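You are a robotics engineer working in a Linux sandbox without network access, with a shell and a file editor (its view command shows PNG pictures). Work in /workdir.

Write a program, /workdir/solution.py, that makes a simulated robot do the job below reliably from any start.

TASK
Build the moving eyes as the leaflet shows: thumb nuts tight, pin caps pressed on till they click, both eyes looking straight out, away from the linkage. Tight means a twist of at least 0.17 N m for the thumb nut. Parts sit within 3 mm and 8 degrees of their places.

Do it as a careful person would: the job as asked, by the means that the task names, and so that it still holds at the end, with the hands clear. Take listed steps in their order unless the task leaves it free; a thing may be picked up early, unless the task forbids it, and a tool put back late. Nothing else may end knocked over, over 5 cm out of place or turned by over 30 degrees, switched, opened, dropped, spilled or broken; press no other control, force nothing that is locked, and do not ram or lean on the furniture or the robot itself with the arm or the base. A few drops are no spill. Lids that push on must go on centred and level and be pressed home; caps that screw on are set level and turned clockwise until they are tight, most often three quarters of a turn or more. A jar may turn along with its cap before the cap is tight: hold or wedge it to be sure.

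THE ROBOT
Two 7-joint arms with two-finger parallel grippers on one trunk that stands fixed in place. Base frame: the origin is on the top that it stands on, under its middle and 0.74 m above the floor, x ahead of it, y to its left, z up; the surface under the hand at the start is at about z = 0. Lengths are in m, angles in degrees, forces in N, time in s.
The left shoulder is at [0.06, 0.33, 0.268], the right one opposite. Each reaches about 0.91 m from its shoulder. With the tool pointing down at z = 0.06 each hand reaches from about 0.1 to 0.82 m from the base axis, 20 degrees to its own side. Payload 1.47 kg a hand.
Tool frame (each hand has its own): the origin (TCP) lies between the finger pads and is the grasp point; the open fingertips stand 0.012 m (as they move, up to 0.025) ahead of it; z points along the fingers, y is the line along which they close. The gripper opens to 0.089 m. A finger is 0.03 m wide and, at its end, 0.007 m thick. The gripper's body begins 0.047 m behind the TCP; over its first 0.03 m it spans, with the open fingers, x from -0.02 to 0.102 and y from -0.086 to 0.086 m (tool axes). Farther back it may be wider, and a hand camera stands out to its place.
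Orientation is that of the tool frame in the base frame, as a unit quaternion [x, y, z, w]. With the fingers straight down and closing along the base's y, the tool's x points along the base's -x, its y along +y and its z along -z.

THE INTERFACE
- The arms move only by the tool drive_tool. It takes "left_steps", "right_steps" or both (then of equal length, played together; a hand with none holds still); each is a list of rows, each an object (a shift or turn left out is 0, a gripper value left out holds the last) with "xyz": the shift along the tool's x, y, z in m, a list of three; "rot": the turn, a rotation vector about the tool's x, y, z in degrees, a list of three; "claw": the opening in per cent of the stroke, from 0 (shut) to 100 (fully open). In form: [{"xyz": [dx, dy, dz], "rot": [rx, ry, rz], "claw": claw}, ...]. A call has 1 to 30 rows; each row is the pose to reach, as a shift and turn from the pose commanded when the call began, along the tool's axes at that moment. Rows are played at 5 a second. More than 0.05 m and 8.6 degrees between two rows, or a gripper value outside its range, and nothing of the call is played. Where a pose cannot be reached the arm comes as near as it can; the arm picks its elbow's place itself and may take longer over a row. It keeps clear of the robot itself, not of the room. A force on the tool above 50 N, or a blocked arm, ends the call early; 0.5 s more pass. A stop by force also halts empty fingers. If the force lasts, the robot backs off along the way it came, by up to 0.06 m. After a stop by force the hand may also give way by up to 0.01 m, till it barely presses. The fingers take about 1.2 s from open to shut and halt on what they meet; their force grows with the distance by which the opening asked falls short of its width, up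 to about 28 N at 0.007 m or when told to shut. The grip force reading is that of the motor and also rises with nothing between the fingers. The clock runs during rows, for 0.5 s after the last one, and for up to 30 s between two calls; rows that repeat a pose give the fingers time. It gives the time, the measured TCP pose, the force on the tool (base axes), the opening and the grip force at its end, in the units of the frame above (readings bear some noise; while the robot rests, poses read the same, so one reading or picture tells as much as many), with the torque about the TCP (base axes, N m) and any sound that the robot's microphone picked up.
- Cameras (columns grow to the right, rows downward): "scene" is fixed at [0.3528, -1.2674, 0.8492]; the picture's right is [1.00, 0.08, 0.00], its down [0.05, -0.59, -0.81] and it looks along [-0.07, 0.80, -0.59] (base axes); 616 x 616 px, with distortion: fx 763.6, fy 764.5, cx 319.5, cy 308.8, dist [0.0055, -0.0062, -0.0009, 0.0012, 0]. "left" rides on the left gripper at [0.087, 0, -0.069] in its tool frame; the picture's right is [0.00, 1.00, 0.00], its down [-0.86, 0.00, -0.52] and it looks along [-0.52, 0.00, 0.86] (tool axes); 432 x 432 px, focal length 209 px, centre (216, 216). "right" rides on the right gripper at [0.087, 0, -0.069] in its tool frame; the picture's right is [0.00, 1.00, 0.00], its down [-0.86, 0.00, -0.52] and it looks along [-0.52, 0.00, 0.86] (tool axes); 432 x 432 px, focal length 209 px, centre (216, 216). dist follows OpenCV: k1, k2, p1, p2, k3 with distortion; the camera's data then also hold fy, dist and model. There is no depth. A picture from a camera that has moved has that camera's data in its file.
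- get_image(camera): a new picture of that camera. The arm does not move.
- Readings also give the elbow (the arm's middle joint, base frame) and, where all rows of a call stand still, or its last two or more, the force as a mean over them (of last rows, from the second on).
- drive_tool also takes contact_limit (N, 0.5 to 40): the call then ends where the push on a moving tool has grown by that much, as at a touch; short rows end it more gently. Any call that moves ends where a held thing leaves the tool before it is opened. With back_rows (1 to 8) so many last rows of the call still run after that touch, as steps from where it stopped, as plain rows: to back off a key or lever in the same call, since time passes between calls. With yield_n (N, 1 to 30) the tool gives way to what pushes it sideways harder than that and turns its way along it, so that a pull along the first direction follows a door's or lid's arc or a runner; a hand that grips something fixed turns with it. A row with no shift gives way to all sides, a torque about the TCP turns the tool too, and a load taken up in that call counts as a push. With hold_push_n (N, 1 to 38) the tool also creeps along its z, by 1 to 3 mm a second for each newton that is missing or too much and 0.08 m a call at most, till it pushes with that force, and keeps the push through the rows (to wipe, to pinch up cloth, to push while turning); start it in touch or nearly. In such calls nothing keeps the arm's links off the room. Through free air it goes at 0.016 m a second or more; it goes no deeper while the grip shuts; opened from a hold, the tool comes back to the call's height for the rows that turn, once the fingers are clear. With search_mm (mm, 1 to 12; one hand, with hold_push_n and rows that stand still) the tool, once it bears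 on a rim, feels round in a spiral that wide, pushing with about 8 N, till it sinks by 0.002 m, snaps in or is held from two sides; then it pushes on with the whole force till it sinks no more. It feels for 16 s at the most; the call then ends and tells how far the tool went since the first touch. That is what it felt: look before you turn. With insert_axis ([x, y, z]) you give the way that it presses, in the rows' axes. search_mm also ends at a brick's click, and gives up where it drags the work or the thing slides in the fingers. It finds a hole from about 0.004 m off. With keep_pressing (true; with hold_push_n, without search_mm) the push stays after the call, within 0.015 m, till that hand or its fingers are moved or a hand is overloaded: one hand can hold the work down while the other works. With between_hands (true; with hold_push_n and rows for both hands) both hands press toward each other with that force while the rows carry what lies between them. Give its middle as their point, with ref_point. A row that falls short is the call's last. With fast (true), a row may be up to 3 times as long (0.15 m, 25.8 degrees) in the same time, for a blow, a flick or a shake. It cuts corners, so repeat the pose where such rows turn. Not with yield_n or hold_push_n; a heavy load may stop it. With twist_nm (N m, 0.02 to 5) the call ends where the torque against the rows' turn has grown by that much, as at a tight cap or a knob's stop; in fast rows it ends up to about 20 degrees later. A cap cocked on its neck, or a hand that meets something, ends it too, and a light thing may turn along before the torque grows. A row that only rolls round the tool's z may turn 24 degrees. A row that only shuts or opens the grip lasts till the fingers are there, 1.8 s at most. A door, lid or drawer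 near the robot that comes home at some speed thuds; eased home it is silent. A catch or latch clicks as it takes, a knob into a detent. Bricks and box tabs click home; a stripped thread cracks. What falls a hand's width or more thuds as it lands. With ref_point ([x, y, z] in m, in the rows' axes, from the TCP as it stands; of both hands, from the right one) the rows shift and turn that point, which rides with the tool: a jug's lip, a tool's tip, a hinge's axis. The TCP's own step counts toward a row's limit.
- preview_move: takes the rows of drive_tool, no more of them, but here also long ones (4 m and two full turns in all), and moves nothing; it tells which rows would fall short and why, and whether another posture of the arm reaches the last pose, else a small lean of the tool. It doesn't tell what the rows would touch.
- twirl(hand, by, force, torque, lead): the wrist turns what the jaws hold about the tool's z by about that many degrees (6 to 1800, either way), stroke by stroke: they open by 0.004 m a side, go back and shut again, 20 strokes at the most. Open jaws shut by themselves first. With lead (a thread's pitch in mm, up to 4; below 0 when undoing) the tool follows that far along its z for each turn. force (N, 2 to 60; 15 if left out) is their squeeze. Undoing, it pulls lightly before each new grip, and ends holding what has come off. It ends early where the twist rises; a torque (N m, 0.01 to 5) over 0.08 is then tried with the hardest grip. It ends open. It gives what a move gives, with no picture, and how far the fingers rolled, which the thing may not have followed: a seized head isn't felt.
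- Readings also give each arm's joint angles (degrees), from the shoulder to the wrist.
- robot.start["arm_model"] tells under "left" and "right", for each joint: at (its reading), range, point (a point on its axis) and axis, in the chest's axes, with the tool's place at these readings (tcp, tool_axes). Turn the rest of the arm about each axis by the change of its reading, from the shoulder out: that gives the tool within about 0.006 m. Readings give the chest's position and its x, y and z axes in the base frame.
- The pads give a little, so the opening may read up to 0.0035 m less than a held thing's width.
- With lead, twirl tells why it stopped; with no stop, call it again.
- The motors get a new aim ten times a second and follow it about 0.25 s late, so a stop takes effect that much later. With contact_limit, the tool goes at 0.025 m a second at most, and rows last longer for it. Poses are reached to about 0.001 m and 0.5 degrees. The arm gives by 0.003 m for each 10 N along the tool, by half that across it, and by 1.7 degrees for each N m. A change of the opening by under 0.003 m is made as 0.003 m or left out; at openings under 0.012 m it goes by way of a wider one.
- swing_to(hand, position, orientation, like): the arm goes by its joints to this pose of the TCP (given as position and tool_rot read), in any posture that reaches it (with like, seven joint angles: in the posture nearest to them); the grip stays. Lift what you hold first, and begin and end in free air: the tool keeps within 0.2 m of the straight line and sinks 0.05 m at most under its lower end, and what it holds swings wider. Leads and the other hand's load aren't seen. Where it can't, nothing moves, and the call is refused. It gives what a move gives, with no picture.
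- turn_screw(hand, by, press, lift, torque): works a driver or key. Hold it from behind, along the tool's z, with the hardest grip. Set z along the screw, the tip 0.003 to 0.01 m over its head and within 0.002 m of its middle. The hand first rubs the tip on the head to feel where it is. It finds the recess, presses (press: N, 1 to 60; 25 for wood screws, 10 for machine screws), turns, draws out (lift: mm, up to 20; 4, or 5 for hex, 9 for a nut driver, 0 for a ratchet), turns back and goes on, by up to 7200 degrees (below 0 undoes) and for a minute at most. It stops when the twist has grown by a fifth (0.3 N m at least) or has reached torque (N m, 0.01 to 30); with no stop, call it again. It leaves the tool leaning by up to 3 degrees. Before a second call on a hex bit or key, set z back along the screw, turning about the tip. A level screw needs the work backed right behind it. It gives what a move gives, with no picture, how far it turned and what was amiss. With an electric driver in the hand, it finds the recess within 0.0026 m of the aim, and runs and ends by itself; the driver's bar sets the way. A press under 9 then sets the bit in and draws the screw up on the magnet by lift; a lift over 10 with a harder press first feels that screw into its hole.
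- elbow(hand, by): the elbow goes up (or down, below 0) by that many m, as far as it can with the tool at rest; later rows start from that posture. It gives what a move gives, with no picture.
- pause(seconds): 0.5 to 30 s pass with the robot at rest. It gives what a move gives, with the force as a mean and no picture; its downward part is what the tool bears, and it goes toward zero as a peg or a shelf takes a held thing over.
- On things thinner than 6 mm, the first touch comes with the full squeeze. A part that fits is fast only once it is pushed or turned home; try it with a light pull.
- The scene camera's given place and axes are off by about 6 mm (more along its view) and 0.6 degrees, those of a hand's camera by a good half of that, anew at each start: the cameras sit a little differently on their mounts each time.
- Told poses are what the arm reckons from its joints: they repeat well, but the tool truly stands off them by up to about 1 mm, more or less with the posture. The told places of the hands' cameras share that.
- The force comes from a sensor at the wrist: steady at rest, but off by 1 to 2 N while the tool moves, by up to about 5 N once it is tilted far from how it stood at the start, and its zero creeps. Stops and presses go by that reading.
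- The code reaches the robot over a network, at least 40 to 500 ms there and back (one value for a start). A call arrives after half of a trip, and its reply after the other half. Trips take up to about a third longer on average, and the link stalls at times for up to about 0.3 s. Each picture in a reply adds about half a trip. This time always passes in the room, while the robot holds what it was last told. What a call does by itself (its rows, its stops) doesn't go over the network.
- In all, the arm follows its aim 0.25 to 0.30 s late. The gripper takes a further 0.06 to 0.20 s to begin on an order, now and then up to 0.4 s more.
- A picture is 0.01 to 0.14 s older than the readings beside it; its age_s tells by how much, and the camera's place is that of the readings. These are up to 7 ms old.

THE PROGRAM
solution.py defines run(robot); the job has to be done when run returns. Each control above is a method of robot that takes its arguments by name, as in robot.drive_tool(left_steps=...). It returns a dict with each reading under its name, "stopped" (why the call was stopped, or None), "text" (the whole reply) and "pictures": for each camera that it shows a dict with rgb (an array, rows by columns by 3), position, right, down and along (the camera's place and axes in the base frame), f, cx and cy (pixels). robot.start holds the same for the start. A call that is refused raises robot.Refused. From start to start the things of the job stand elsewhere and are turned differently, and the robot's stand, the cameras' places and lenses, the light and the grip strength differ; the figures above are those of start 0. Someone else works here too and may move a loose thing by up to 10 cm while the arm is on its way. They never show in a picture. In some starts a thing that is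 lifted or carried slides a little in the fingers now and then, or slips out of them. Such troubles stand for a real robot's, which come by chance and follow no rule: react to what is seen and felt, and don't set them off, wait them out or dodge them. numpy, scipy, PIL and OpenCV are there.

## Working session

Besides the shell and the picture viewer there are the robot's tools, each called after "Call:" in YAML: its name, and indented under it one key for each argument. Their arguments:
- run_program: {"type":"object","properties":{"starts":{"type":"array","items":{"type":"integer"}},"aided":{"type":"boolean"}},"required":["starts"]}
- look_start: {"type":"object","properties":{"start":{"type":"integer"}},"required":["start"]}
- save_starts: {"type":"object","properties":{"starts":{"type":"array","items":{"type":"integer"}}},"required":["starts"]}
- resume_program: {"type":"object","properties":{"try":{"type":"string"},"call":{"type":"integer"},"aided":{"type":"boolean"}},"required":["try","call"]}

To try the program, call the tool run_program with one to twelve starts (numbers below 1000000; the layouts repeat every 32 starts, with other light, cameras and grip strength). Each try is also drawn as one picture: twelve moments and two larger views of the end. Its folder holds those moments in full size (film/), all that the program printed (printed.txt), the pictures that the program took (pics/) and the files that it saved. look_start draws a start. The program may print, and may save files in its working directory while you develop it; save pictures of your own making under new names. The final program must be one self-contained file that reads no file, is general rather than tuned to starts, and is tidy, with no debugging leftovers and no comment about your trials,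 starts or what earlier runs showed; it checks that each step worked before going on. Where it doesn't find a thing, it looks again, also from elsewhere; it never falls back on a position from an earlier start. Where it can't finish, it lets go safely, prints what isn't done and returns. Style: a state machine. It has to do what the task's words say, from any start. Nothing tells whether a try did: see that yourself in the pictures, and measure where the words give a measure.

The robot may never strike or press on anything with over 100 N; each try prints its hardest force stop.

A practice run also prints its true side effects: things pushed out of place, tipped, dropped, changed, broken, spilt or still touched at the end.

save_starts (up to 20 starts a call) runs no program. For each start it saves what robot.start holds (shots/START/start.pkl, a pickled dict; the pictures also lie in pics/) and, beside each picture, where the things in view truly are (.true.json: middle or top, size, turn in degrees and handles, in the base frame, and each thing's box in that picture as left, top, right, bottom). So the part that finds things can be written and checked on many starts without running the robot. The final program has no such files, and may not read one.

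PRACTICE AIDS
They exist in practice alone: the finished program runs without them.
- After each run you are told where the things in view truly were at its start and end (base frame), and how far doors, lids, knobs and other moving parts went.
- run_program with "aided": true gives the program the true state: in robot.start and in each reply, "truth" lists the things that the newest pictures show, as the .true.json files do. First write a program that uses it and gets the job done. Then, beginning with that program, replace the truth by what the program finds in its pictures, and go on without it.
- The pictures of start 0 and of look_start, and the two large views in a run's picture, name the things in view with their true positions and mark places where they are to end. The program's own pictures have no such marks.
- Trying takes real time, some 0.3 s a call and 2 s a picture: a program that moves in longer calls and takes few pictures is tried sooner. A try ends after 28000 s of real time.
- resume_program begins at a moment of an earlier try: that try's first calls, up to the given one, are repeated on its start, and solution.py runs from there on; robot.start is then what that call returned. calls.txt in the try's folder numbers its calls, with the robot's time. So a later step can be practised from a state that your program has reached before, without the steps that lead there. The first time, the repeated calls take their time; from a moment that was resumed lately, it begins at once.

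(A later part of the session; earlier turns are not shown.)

```bash
cd /workdir && ls && ls runs | tail -30 && wc -l src/* && cat e11.py
```

```text
__pycache__
build.sh
d1.py
d10.py
d11.py
d12.py
d13.py
d14.py
d15.py
d16.py
d17.py
d18.py
d19.py
d2.py
d20.py
d21.py
d22.py
d23.py
d24.py
d25.py
d26.py
d27.py
d28.py
d29.py
d3.py
d30.py
d31.py
d32.py
d33.py
d34.py
d35.py
d36.py
d37.py
d38.py
d39.py
d4.py
d40.py
d41.py
d42.py
d43.py
d44.py
d5.py
d6.py
d7.py
d8.py
d9.py
dev.py
drop.py
e1.py
e10.py
e11.py
e2.py
e3.py
e4.py
e5.py
e6.py
e7.py
e8.py
e9.py
err.py
ev.py
fake.py
ins.py
k.py
lib0.py
m1.py
m2.py
m3.py
m4.py
m5.py
mk.sh
mkexp.py
p_.py
pics
pm.py
quiet.txt
rec.py
rec_job.py
rec_plain.py
runs
shots
show.py
solution.py
src
start0
tile.py
tmp
truth.py
x1.py
xlib.py
021_start12
021_start17
021_start2
021_start21
021_start3
021_start4
021_start6
021_start7
021_start8
021_start9
022_start2
023_start11
023_start12
023_start4
023_start9
024_start1
024_start13
024_start14
024_start15
024_start16
024_start19
024_start20
024_start22
024_start23
024_start24
024_start25
024_start5
025_start20
026_start20
027_start22
   105 src/a_base.py
   116 src/b_arm.py
   162 src/c_shapes.py
   162 src/d_models.py
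   230 src/e_vision.py
    62 src/f_room.py
   127 src/g_rig.py
   170 src/h_motion.py
    86 src/i_find.py
   150 src/j_table.py
   168 src/k_bench.py
   194 src/ka_stray.py
   289 src/l_plan.py
   119 src/la_rescue.py
   647 src/m_job.py
  2787 total

import re as _re
def _probe(j,h,centre,bearing,z,roll,lean,r0,out,tag):
    rig=j.rig; P=[]
    for k in range(27):
        F=flat(*centre,0,bearing)@flat(r0-0.005*k,0,z)@turned(y=lean)@downward(0,0,0.025,roll); P.append(F)
    pre=between(rig.tool(h),raised(P[0],0.06),2,120)[-2:]
    rows=rig.rows(h,pre+P); t=rig.robot.preview_move(**{h+'_steps':rows})['text']
    out.append(dict(tag=tag,h=h,args=(bearing,z,roll,lean),P=pre+P,text=t,q={x:rig.joints(x) for x in HANDS},w=rig.width(h)))
def _probes(j):
    rig=j.rig; out=[]; R=(0.06,-0.33)
    for bearing in (35,90):
        for roll in (180,90,270):
            try: j.travel('left',flat(*R,0,bearing)@downward(0.22,0,0.13,roll))
            except NoWay as e: _print(e); continue
            for w in (0.03,0.089)[:1+(roll==90)]:
                rig.grip('left',w)
                for z,lean in ((0.008,0),(0.05,0),(0.008,12),(0.008,22),(0.01,45)): _probe(j,'left',R,bearing,z,roll,lean,0.19 if lean<20 else 0.17,out,'other')
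    rig.grip('left',0.03)
    for bearing in (0,-45,-80):
        for roll in (180,90):
            try: j.travel('left',flat(0,0,0,bearing)@downward(0.19,0,0.13,roll))
            except NoWay as e: _print(e); continue
            for z,lean in ((0.008,0),(0.008,12),(0.008,22),(0.01,33),(0.01,45)): _probe(j,'left',(0,0),bearing,z,roll,lean,0.17,out,'pole')
    rig.grip('right',0.03)
    for bearing,roll in ((-10,180),(30,90),(30,180)):
        T=flat(*R,0,bearing)@downward(0.19,0,0.14,roll)
        try: j.travel('right',T)
        except NoWay as e: _print(e); continue
        _print(np.round(rig.joints('right')),np.round(j.mover.posture('right',T)[1])); rig.look('left')
        for z,lean in ((0.008,0),(0.05,0),(0.008,12),(0.008,22)): _probe(j,'right',R,bearing,z,roll,lean,0.19,out,'own')
    _pickle.dump(out,open('probes.pkl','wb'))
def _choose(self):
    _probes(self); return State.RETIRE
Job.choose=_choose
```

```bash
cd /workdir && cat src/a_base.py src/b_arm.py
```

```text
"""Builds the eye mechanism of the leaflet with a two-armed robot."""
import collections
import contextlib
import dataclasses
import enum
import functools
import itertools
import math

import cv2
import numpy as np
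from scipy import ndimage
from scipy.optimize import least_squares
from scipy.spatial import ConvexHull
from scipy.spatial.distance import cdist
from scipy.spatial.transform import Rotation

MM = 0.001
HANDS = ("left", "right")
UP = np.array([0.0, 0.0, 1.0])


# ---------------------------------------------------------------- poses (4 x 4 matrices)

def unit(v):
    v = np.asarray(v, float)
    return v / max(np.linalg.norm(v), 1e-12)


def wrap(angle, period=360.0):
    """The angle in degrees, brought within half a period of zero."""
    return (angle + period / 2) % period - period / 2


def rotation(vector):
    """The matrix of a rotation vector in radians."""
    return cv2.Rodrigues(np.asarray(vector, float))[0]


def pose(position=(0, 0, 0), axes=None):
    T = np.eye(4)
    T[:3, 3] = position
    if axes is not None:
        T[:3, :3] = axes
    return T


def flat(x=0.0, y=0.0, z=0.0, yaw=0.0):
    """An upright pose, turned by yaw degrees."""
    return pose((x, y, z), rotation(UP * math.radians(yaw)))


def turned(x=0.0, y=0.0, z=0.0):
    """A pure turn by a rotation vector in degrees."""
    return pose(axes=rotation(np.radians([x, y, z])))


def inverse(T):
    return pose(-T[:3, :3].T @ T[:3, 3], T[:3, :3].T)


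def carry(T, points):
    return np.asarray(points, float) @ T[:3, :3].T + T[:3, 3]


def raised(T, height):
    return flat(z=height) @ T


def backed(T, distance):
    """A tool pose drawn back along the fingers."""
    return T @ flat(z=-distance)


def yaw_of(T):
    return math.degrees(math.atan2(T[1, 0], T[0, 0]))


def tilt_of(T):
    return math.degrees(math.acos(np.clip(T[2, 2], -1, 1)))


def difference(A, B):
    """Shift (m) and rotation vector (degrees) from A to B, in the axes of A."""
    D = inverse(A) @ B
    return D[:3, 3], Rotation.from_matrix(D[:3, :3]).as_rotvec(degrees=True)


def apart(A, B):
    """Distance (m) and angle (degrees) between two poses."""
    shift, turn = difference(A, B)
    return float(np.linalg.norm(shift)), float(np.linalg.norm(turn))


def nudge(step):
    """The pose of a small step: three shifts, then a rotation vector in radians."""
    return pose(step[:3], rotation(step[3:]))


DOWN = pose(axes=np.diag([-1.0, 1.0, -1.0]))


def downward(x, y, z, yaw=0.0):
    """A tool pose with the fingers straight down; the hand's camera looks toward yaw."""
    return flat(x, y, z, yaw) @ DOWN


# ---------------------------------------------------------------- arm kinematics

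POLE = np.array([(-18, 0, 110, 22), (-34, 0, 150, 25), (-50, 0, 190, 28), (-64, 0, 240, 30), (-74, 0, 290, 30), (-80, 0, 340, 30),
                 *((-80 - 0.12 * rise, 0, 340 + rise, 28) for rise in range(50, 451, 50)), (-115, 0, 860, 70)]) * MM

# Spheres (x, y, z, radius in mm) round the base and each link of the right arm as it stands stretched upright,
# and round the hand in the tool's frame. The left arm is its mirror image.
LINKS = (((0, 0, 0, 62), (0, 0, 70, 52), (0, 0, 135, 52)),
         ((0, 0, 200, 52), (0, -5, 268, 57)),
         ((0, 70, 268, 58), (0, 74, 325, 54), (0, 70, 380, 58), (0, 0, 380, 57)),
         ((0, 0, 450, 50), (14, 3, 510, 53), (52, 18, 561, 58)),
         ((52, -60, 561, 56), (14, -64, 603, 52), (-25, -60, 645, 56), (-25, 0, 645, 53), (-25, 0, 705, 49)),
         ((-25, 0, 762, 51), (-25, -42, 835, 46), (-25, -44, 903, 54)),
         ((-25, 12, 903, 53), (-101, 0, 903, 52)))
HAND = ((0, 0, -190, 47), (0, 0, -130, 55), (0, 35, -60, 40), (0, -35, -60, 40), (0, 0, -20, 33), (0, 0, 8, 25),
        (94, 0, -84, 27), (-45, 0, -100, 28))
TURNED_WRISTS = (155, -155)     # angles of the fifth joint at which the hand gets closer to its own base
LINK_OF_SPHERE = np.repeat(np.arange(8), [len(spheres) for spheres in (*LINKS, HAND)])


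def gap_between(first, second):
    """The least gap between two sets of spheres, each given as rows of (x, y, z, radius)."""
    return float((cdist(first[:, :3], second[:, :3]) - first[:, 3:] - second[:, 3]).min())


class Kinematics:
    """One arm's joint chain, from the model that the robot tells."""

    def __init__(self, model, chest):
        self.reading = np.array(model["at"], float)
        self.limits = np.array(model["range"], float)
        self.points = carry(chest, model["point"])
        self.axes = np.array([unit(a) for a in model["axis"]]) @ chest[:3, :3].T
        axes = Rotation.from_matrix(np.array(model["tool_axes"]).T).as_matrix()
        self.tool = chest @ pose(model["tcp"], axes)
        self.shoulder = self.points[0]
        self.sense = float(np.sign(self.axes[0][2]))
        self.twists = np.zeros((7, 4, 4))
        self.twists[:, :3, :3] = np.cross(np.eye(3), self.axes[:, None])
        self.twists[:, :3, 3] = np.cross(self.points, self.axes)
        spheres = np.vstack([*LINKS, HAND]) * MM * [1, self.sense, 1, 1]
        frames = [*np.linalg.inv(self.frames(np.zeros(7))[:7]) @ flat(*self.shoulder[:2]), self.tool]
        self.centres = np.array([frames[link] @ [*sphere[:3], 1] for link, sphere in zip(LINK_OF_SPHERE, spheres)])
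        self.radii = spheres[:, 3]

    def frames(self, joints):
        """How the base and each link stand displaced from the model's posture."""
        angles = np.radians(joints - self.reading)[:, None, None]
        turns = np.eye(4) + np.sin(angles) * self.twists + (1 - np.cos(angles)) * self.twists @ self.twists
        return np.array(list(itertools.accumulate(turns, np.matmul, initial=np.eye(4))))

    def chain(self, joints):
        """The tool's pose and each joint's point and axis at these angles."""
        frames = self.frames(joints)
        turns = frames[:7, :3, :3]
        points = (turns @ self.points[..., None])[..., 0] + frames[:7, :3, 3]
        return frames[7] @ self.tool, points, (turns @ self.axes[..., None])[..., 0]

    def polar(self, point):
        """Distance and bearing (degrees) of a point from the arm's base."""
        dx, dy = np.asarray(point)[:2] - self.shoulder[:2]
        return math.hypot(dx, dy), math.degrees(math.atan2(dy, dx))

    def bearing(self, T):
        """The angle of the first joint that faces the wrist at a tool pose."""
        return self.polar(carry(T, (0, 0, -0.25)))[1] * self.sense

    def solve(self, target, wrist=0):
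        """Joint angles for a tool pose, with the elbow upright or the wrist turned over by so much; None out of reach."""
        if np.linalg.norm(carry(target, (0, 0, -0.25)) - self.shoulder) > 0.73:
            return None
        joints = np.array([90, -15 * np.sign(wrist), -90, 135, wrist, -50, 0] if wrist else [0, 15, 0, 115, 0, 50, 0], float)
        joints[0] += self.bearing(target)
        T, _, axes = self.chain(joints)
        joints[6] = math.degrees(math.atan2(np.cross(T[:3, 0], target[:3, 0]) @ axes[6], T[:3, 0] @ target[:3, 0]))
        joints = self.track(joints, target, free=(0, 1, 2 if wrist else 4, 3, 5, 6), steps=25)
        if joints is not None:
            joints[6] = wrap(joints[6])
        return joints

    def upright(self, radius, height):
        """The posture with the fingers straight down, so far ahead of the base and so high."""
        return self.solve(flat(*self.shoulder[:2]) @ downward(radius, 0, height, 180))

    def track(self, joints, target, free=range(7), steps=8):
        """The joint angles that reach a pose by the least motion; None out of reach."""
        joints, free = np.array(joints, float), list(free)
        for _ in range(steps):
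            T, points, axes = self.chain(joints)
            turn = cv2.Rodrigues(target[:3, :3] @ T[:3, :3].T)[0][:, 0]
            error = np.r_[target[:3, 3] - T[:3, 3], 0.3 * turn]
            if np.abs(error).max() < MM:
                return joints
            J = np.hstack([np.cross(axes, T[:3, 3] - points), 0.3 * axes])[free].T
            step = np.degrees(J.T @ np.linalg.solve(J @ J.T + 1e-4 * np.eye(6), error))
            joints[free] += step * min(1.0, 25 / np.abs(step).max())
        return None

    def slack(self, joints):
        """Degrees left to a stretched elbow or to a limit of any joint but the last."""
        room = np.minimum(joints - self.limits[:, 0], self.limits[:, 1] - joints)
        return min(room[:6].min(), joints[3] - 24)

    def roll_left(self, joints):
        return self.limits[6, 1] - abs(joints[6])

    def spheres(self, joints):
        """The arm as spheres, from its base to the fingertips."""
        return np.c_[(self.frames(joints)[LINK_OF_SPHERE] @ self.centres[..., None])[:, :3, 0], self.radii]


def links(spheres, first=0, last=7):
    """Those of an arm's spheres that belong to a run of its links; the base is 0 and the hand 7."""
    return spheres[(LINK_OF_SPHERE >= first) & (LINK_OF_SPHERE <= last)]
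```

```bash
cd /workdir && cat src/f_room.py src/g_rig.py src/h_motion.py
```

```text
# ---------------------------------------------------------------- the room

BOARD_LEAN = 61.0


def corner_points(views):
    """Points in space at the corners of the first view's picture, by matching in the others."""
    first = views[0]
    grey = first.colour[..., 0]
    rows, columns = np.mgrid[:grey.shape[0], :grey.shape[1]]
    far = first.eye + 0.4 * first.rays(np.dstack([columns, rows])[::4, ::4].reshape(-1, 2))
    free = first.unhidden(far).reshape(grey[::4, ::4].shape).astype(np.uint8)
    free = cv2.erode(cv2.resize(free, grey.shape[::-1], interpolation=cv2.INTER_NEAREST), np.ones((13, 13), np.uint8))
    corners = cv2.goodFeaturesToTrack(grey, 500, 0.003, 5, mask=free, blockSize=5)
    if corners is None:
        return np.zeros((0, 3))
    corners = corners[:, 0]
    patches = corners[:, None] + np.mgrid[-4:5, -4:5].reshape(2, -1).T

    def normalised(values):
        values = values - values.mean(-1, keepdims=True)
        return values / np.sqrt((values ** 2).sum(-1, keepdims=True) + 0.01)

    wanted, rays = normalised(first.sample(grey, patches)), first.rays(patches)
    depths = 1 / np.linspace(1 / 0.75, 1 / 0.11, 200)
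    likeness = np.array([np.min([(wanted * normalised(view.sample(view.colour[..., 0].copy(),
                                                                   view.project(first.eye + depth * rays)))).sum(1)
                                 for view in views[1:]], axis=0) for depth in depths])
    best = likeness.argmax(0)
    rival = np.where(np.abs(np.arange(len(depths))[:, None] - best) > 12, likeness, -1).max(0)
    good = (likeness.max(0) > 0.85) & (likeness.max(0) > rival + 0.1)
    points = first.eye + depths[best, None] * first.rays(corners)
    return points[good & (points[:, 2] > 0.025) & (points[:, 2] < 0.27)]


def leaning_plane(points, yaws, tolerance):
    """The floor frame of the plane that the leaflets lean in (y points behind them), and how many points lie in it."""
    best = None, 0
    for yaw in yaws if len(points) else ():
        behind = carry(flat(yaw=yaw), (0, 1, 0))
        feet = np.sort(points @ behind - points[:, 2] / math.tan(math.radians(BOARD_LEAN)))
        counts = np.searchsorted(feet, feet + 2 * tolerance) - np.arange(len(feet))
        first, count = counts.argmax(), counts.max()
        if count > best[1]:
            best = flat(*(behind * feet[first:first + count].mean()), yaw=yaw), count
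    return best


BOARD_HEIGHT = 305
WALL_BEHIND = 185


def board_shape(start, end):
    """A leaflet from start to end (mm) along its foot, with its stand, in the floor frame."""
    run, rise = BOARD_HEIGHT * math.cos(math.radians(BOARD_LEAN)), BOARD_HEIGHT * math.sin(math.radians(BOARD_LEAN))
    return Shape([Hull([(x, y, z) for x in (start, end) for y, z in ((-2, 0), (run, rise + 2), (run + 3, rise), (run + 3, 0))])])


def wall_shape():
    return Shape([Hull(list(itertools.product((-2000, 2000), (WALL_BEHIND, 1000), (0, 2000))))])


# ---------------------------------------------------------------- the robot

STROKE = 0.089
NOMINAL_MOUNT = pose((0.0867, 0, -0.0694), np.array([[0, 1, 0], unit([-0.856, 0, -0.517]), unit([-0.517, 0, 0.856])]).T)


class Trouble(Exception):
    """A step did not go as planned; the job takes stock and tries again."""


class NoWay(Trouble):
    """A hand cannot be brought to a pose."""

    def __init__(self, hand, goal):
        super().__init__(f"the {hand} hand has no way to {np.round(goal[:3, 3], 3)}")
        self.hand, self.goal = hand, goal


def other(hand):
    return HANDS[1 - HANDS.index(hand)]


def between(A, B, step=0.04, turn=8.0):
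    """Evenly spaced poses from after A to B."""
    shift, vector = difference(A, B)
    count = max(1, math.ceil(np.linalg.norm(shift) / step), math.ceil(np.linalg.norm(vector) / turn))
    return [A @ nudge(np.r_[shift, np.radians(vector)] * k / count) for k in range(1, count + 1)]


class Rig:
    """The robot's controls, in terms of poses in the base frame."""

    def __init__(self, robot):
        self.robot, self.state = robot, robot.start
        chest = pose(robot.start["chest position"], np.array(robot.start["chest axes"]).T)
        self.arms = {hand: Kinematics(robot.start["arm_model"][hand], chest) for hand in HANDS}
        self.mounts = {hand: NOMINAL_MOUNT for hand in HANDS}

    def tool(self, hand):
        return pose(self.state[hand + "_position"], Rotation.from_quat(self.state[hand + "_tool_rot"]).as_matrix())

    def joints(self, hand):
        return np.array(self.state[hand + "_joint angles"], float)

    def width(self, hand):
        return self.state[hand + "_grip_width"]

    def force(self, hand):
        return np.array(self.state[hand + "_ft_force"], float)

    def call(self, control, **arguments):
        try:
            self.state = getattr(self.robot, control)(**arguments)
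        except self.robot.Refused as refusal:
            raise Trouble(f"{control} was refused: {refusal}") from refusal
        return self.state

    def rows(self, hand, poses):
        """Rows for drive_tool, with turns that run on evenly past half a round."""
        tool, rows, last = self.tool(hand), [], np.zeros(3)
        for T in poses:
            shift, turn = difference(tool, T)
            last = min(turn, turn - 360 * unit(turn), key=lambda vector: np.linalg.norm(vector - last))
            rows.append({"xyz": shift.tolist(), "rot": last.tolist()})
        return rows

    def drive(self, hand, rows, **options):
        return self.call("drive_tool", **{hand + "_steps": rows}, **options)

    def follow(self, hand, poses, rest=2):
        """Moves through free air along closely spaced poses and comes to rest at the last."""
        for first in range(0, len(poses), 19):
            part = poses[first:first + 19]
            path = [self.tool(hand), *between(self.tool(hand), part[0], 0.048, 8.4), *part[1:]]
            rows = self.rows(hand, path[1:] + part[-1:] * (rest if first + 19 >= len(poses) else 0))
            stopped = self.drive(hand, rows[:30])["stopped"] or ""
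            distance, angle = apart(self.tool(hand), part[-1])
            if "left the tool" in stopped:
                raise Trouble(f"the part slipped out of the {hand} hand")
            if stopped or distance > 0.012 or angle > 4:
                if stopped:
                    reached = np.argmin([np.dot(apart(self.tool(hand), T), (1, 0.005)) for T in path])
                    self.drive(hand, self.rows(hand, between(self.tool(hand), path[max(reached - 1, 0)], 0.02)))
                raise NoWay(hand, poses[-1])

    def line(self, hand, T, step=0.04, rest=2):
        self.follow(hand, between(self.tool(hand), T, step), rest)

    def swing(self, hand, joints):
        """Moves by the joints to a posture, in stretches so short that the robot has no cause for a detour."""
        start = self.joints(hand)
        count = max(1, math.ceil(abs(joints - start)[:6].max() / 50))
        for k in range(1, count + 1):
            like = start + (joints - start) * k / count
            T = self.arms[hand].chain(like)[0]
            stopped = self.call("swing_to", hand=hand, position=T[:3, 3].tolist(), like=like.tolist(),
                                orientation=Rotation.from_matrix(T[:3, :3]).as_quat().tolist())["stopped"] or ""
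            if "left the tool" in stopped:
                raise Trouble(f"the part slipped out of the {hand} hand")
            if stopped or abs(self.joints(hand) - like).max() > 25:
                raise NoWay(hand, self.arms[hand].chain(joints)[0])

    def in_reach(self, hand, poses):
        """Asks the robot whether it could move along these poses from where it stands."""
        keep = np.unique(np.linspace(0, len(poses) - 1, 30).round().astype(int))
        try:
            reply = self.robot.preview_move(**{hand + "_steps": self.rows(hand, [poses[k] for k in keep])})
        except self.robot.Refused:
            return False
        return "fall short" not in reply["text"]

    def grip(self, hand, width):
        return self.drive(hand, [{"claw": float(np.clip(100 * width / STROKE, 0, 100))}])

    def view_of(self, hand, picture):
        axes = Rotation.from_matrix(np.array([picture[name] for name in ("right", "down", "along")]).T).as_matrix()
        tool = pose(self.tool(hand)[:3, 3], axes @ NOMINAL_MOUNT[:3, :3].T)
        robot = np.vstack([POLE, self.spheres(other(hand)), links(self.spheres(hand), last=4)])
        return View(picture, hand, tool, self.mounts[hand], self.width(hand), robot)

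    def look(self, hand):
        return self.view_of(hand, self.robot.get_image(camera=hand)["pictures"][hand])

    def spheres(self, hand):
        return self.arms[hand].spheres(self.joints(hand))


# ---------------------------------------------------------------- free-air motion

PARKED = np.array([95.0, -25, 0, 70, 0, 135, 90])       # folded high, with the shoulder's bulge toward the back
LAST_JOINT_ROOM = 12
VIA_HEIGHTS = (0.0, 0.1, 0.13, 0.17, 0.24, 0.33)


def gap_to(points, things):
    """The least gap between points and some (shape, pose)s, up to 5 cm."""
    gap = 0.05
    low, high = points.min(0) - gap, points.max(0) + gap
    for shape, place in things:
        corners = carry(place, shape.corners)
        if (corners.max(0) > low).all() and (corners.min(0) < high).all():
            near = points[points[:, 2] < corners[:, 2].max() + gap]
            gap = min(gap, shape.distance(carry(inverse(place), near)).min(initial=1.0))
    return gap


def hand_gap(T, width, things):
    return gap_to(carry(T, hand_points(round(width / MM))), things)


def arm_gaps(spheres, rival, room):
    """How far an arm keeps from itself and a rival set of spheres, and how far its limbs keep from the room."""
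    limbs = links(spheres, 2, 6)
    return (min(gap_between(links(spheres, last=2), links(spheres, first=6)), gap_between(spheres, rival)),
            min((shape.distance(carry(inverse(place), limbs[:, :3])) - limbs[:, 3]).min() for shape, place in room))


class Passage:
    """Judges an arm's postures on the way between two; near an end that is tight itself, it may pass as tightly."""
    MARGINS = np.array([8, 20, 30, 22, 15, 30]) * MM

    def __init__(self, mover, hand, ends):
        self.arm, self.room, self.clutter = mover.rig.arms[hand], mover.room, mover.clutter
        self.points = np.vstack([hand_points(round(mover.rig.width(hand) / MM)), mover.loads[hand]])
        self.rival = np.vstack([POLE, mover.rig.spheres(other(hand))])
        self.ends = np.array([self.arm.chain(joints)[0][:3, 3] for joints in ends])
        gaps = np.array([self.gaps(joints) for joints in ends])
        self.least = gaps - 0.3 * abs(gaps) - MM

    def gaps(self, joints):
        """What is left to the joints' limits (a millimetre for each degree), for the arm, and for the hand with its load."""
        points = carry(self.arm.chain(joints)[0], self.points)
        return np.array([min(self.arm.slack(joints), self.arm.roll_left(joints)) * MM,
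                         *arm_gaps(self.arm.spheres(joints), self.rival, self.room),
                         gap_to(points, self.room), gap_to(points, self.clutter), points[:, 2].min()])

    def admits(self, joints):
        away = np.linalg.norm(self.ends - self.arm.chain(joints)[0][:3, 3], axis=1)
        return (self.gaps(joints) >= np.minimum(self.MARGINS, (self.least + 0.03 * away[:, None]).min(0))).all()

    def along(self, joints, poses):
        """The postures from this one along some poses, as far as they are admitted."""
        course = [joints]
        for T in poses:
            joints = self.arm.track(joints, T)
            if joints is None or not self.admits(joints):
                break
            course.append(joints)
        return course

    def through(self, stations):
        """Whether the arm can swing from each of these postures to the next."""
        for a, b in zip(stations, stations[1:]):
            count = math.ceil(max(abs(b - a)[:4].sum() / 4, abs(b - a)[4:].sum() / 12))
            order = sorted(range(1, count + 1), key=lambda k: -(k & -k))
            if not all(self.admits(a + (b - a) * k / count) for k in order):
                return False
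        return True


class Mover:
    """Plans and drives ways that keep a hand, its load and its arm off what stands around. The idle arm is parked."""

    def __init__(self, rig):
        self.rig = rig
        self.room = []
        self.clutter = []
        self.loads = {hand: np.zeros((0, 3)) for hand in HANDS}
        self.rivals = {hand: np.vstack([POLE, rig.arms[other(hand)].spheres(PARKED)]) for hand in HANDS}

    def ease_from(self, hand, joints, poses):
        """How easily an arm goes from a posture through some poses: from 1 down to 0, and 0 where it cannot."""
        arm, least = self.rig.arms[hand], 1.0
        for T in poses:
            joints = None if joints is None or least <= 0 else arm.track(joints, T, steps=15)
            if joints is None:
                return 0.0
            robot, room = arm_gaps(arm.spheres(joints), self.rivals[hand], self.room)
            least = min(least, arm.slack(joints) / 20, (arm.roll_left(joints) - LAST_JOINT_ROOM) / 25,
                        (robot - 3 * MM) / 0.035, (room - 8 * MM) / 0.035)
        return max(least, 0.0)

    def posture(self, hand, *poses):
        """How easily an arm goes through some poses, and in which posture it begins."""
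        arm, best = self.rig.arms[hand], (0.0, None)
        for wrist in (0, *TURNED_WRISTS * (arm.polar(poses[-1][:3, 3])[0] < 0.3)):
            worth = 0.6 if wrist else 1.0
            if best[0] < worth:
                joints = arm.solve(poses[0], wrist)
                best = max(best, (worth * self.ease_from(hand, joints, poses), joints), key=lambda option: option[0])
        return best

    def ease(self, hand, *poses):
        return self.posture(hand, *poses)[0]

    def ways(self, arm, passage, start, target):
        """Yields the postures to swing through, from one over the start to one over the target; low and direct ways first."""
        columns = []
        for joints in (start, target):
            T = arm.chain(joints)[0]
            columns.append(passage.along(joints, [raised(T, lift) for lift in np.arange(0.02, 0.345 - T[2, 3], 0.02)]))
        for height in VIA_HEIGHTS:
            ends = [next((joints for joints in column if arm.chain(joints)[0][2, 3] > height - 0.01), column[-1]) for column in columns]
            turns = np.array([(arm.bearing(arm.chain(joints)[0]), joints[6]) for joints in ends])
            yield ends
            stations = [arm.upright(radius, height) for radius in (0.42, 0.3, 0.52) if height] + [PARKED] * (height == VIA_HEIGHTS[-1])
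            for station, stops in itertools.product(stations, ([turns.mean(0)], turns[:1], turns[1:], turns)):
                yield [ends[0], *(np.r_[bearing, station[1:6], roll] for bearing, roll in stops), ends[1]]

    def swing(self, hand, target):
        """Lifts the hand as far as is needed and swings it to a posture, or over it; tells whether there is a way."""
        arm, tool = self.rig.arms[hand], self.rig.tool(hand)
        start = self.present(hand)
        passage = Passage(self, hand, (start, target))
        way = next(filter(passage.through, self.ways(arm, passage, start, target)), None)
        if way is None:
            return False
        if way[0] is not start:
            self.rig.line(hand, raised(tool, arm.chain(way[0])[0][2, 3] - tool[2, 3]), rest=0)
        for joints in way[1:]:
            self.rig.swing(hand, joints)
        return True

    def present(self, hand):
        """The arm's posture, made to agree with the told pose of its tool."""
        joints = self.rig.arms[hand].track(self.rig.joints(hand), self.rig.tool(hand))
        return self.rig.joints(hand) if joints is None else joints

    def parked(self, hand):
        return abs(self.rig.joints(hand) - PARKED).max() < 15

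    def park(self, hand):
        if not self.parked(hand):
            self.swing(hand, PARKED)

    def is_near(self, hand, poses, target, ease):
        """Whether a straight move brings the arm to the first of some poses in a posture that is about as good as the target."""
        distance, angle = apart(self.rig.tool(hand), poses[0])
        if distance > 0.15 or angle > 100:
            return False
        start, line = self.present(hand), between(self.rig.tool(hand), poses[0])
        course = Passage(self, hand, (start, target)).along(start, line)
        return len(course) > len(line) and abs(course[-1] - target)[:6].max() < 25 and self.ease_from(hand, course[-1], poses) > 0.7 * ease

    def travel(self, hand, goal, *onward):
        """Takes the hand through free air to a pose from which it can go onward."""
        ease, target = self.posture(hand, goal, *onward)
        if ease:
            self.park(other(hand))
            if self.is_near(hand, [goal, *onward], target, ease) or self.swing(hand, target):
                line = between(self.rig.tool(hand), goal)
                if self.rig.in_reach(hand, [*line, *onward]):
                    self.rig.follow(hand, line)
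                    return
        raise NoWay(hand, [goal, *onward][:2][-1])
```

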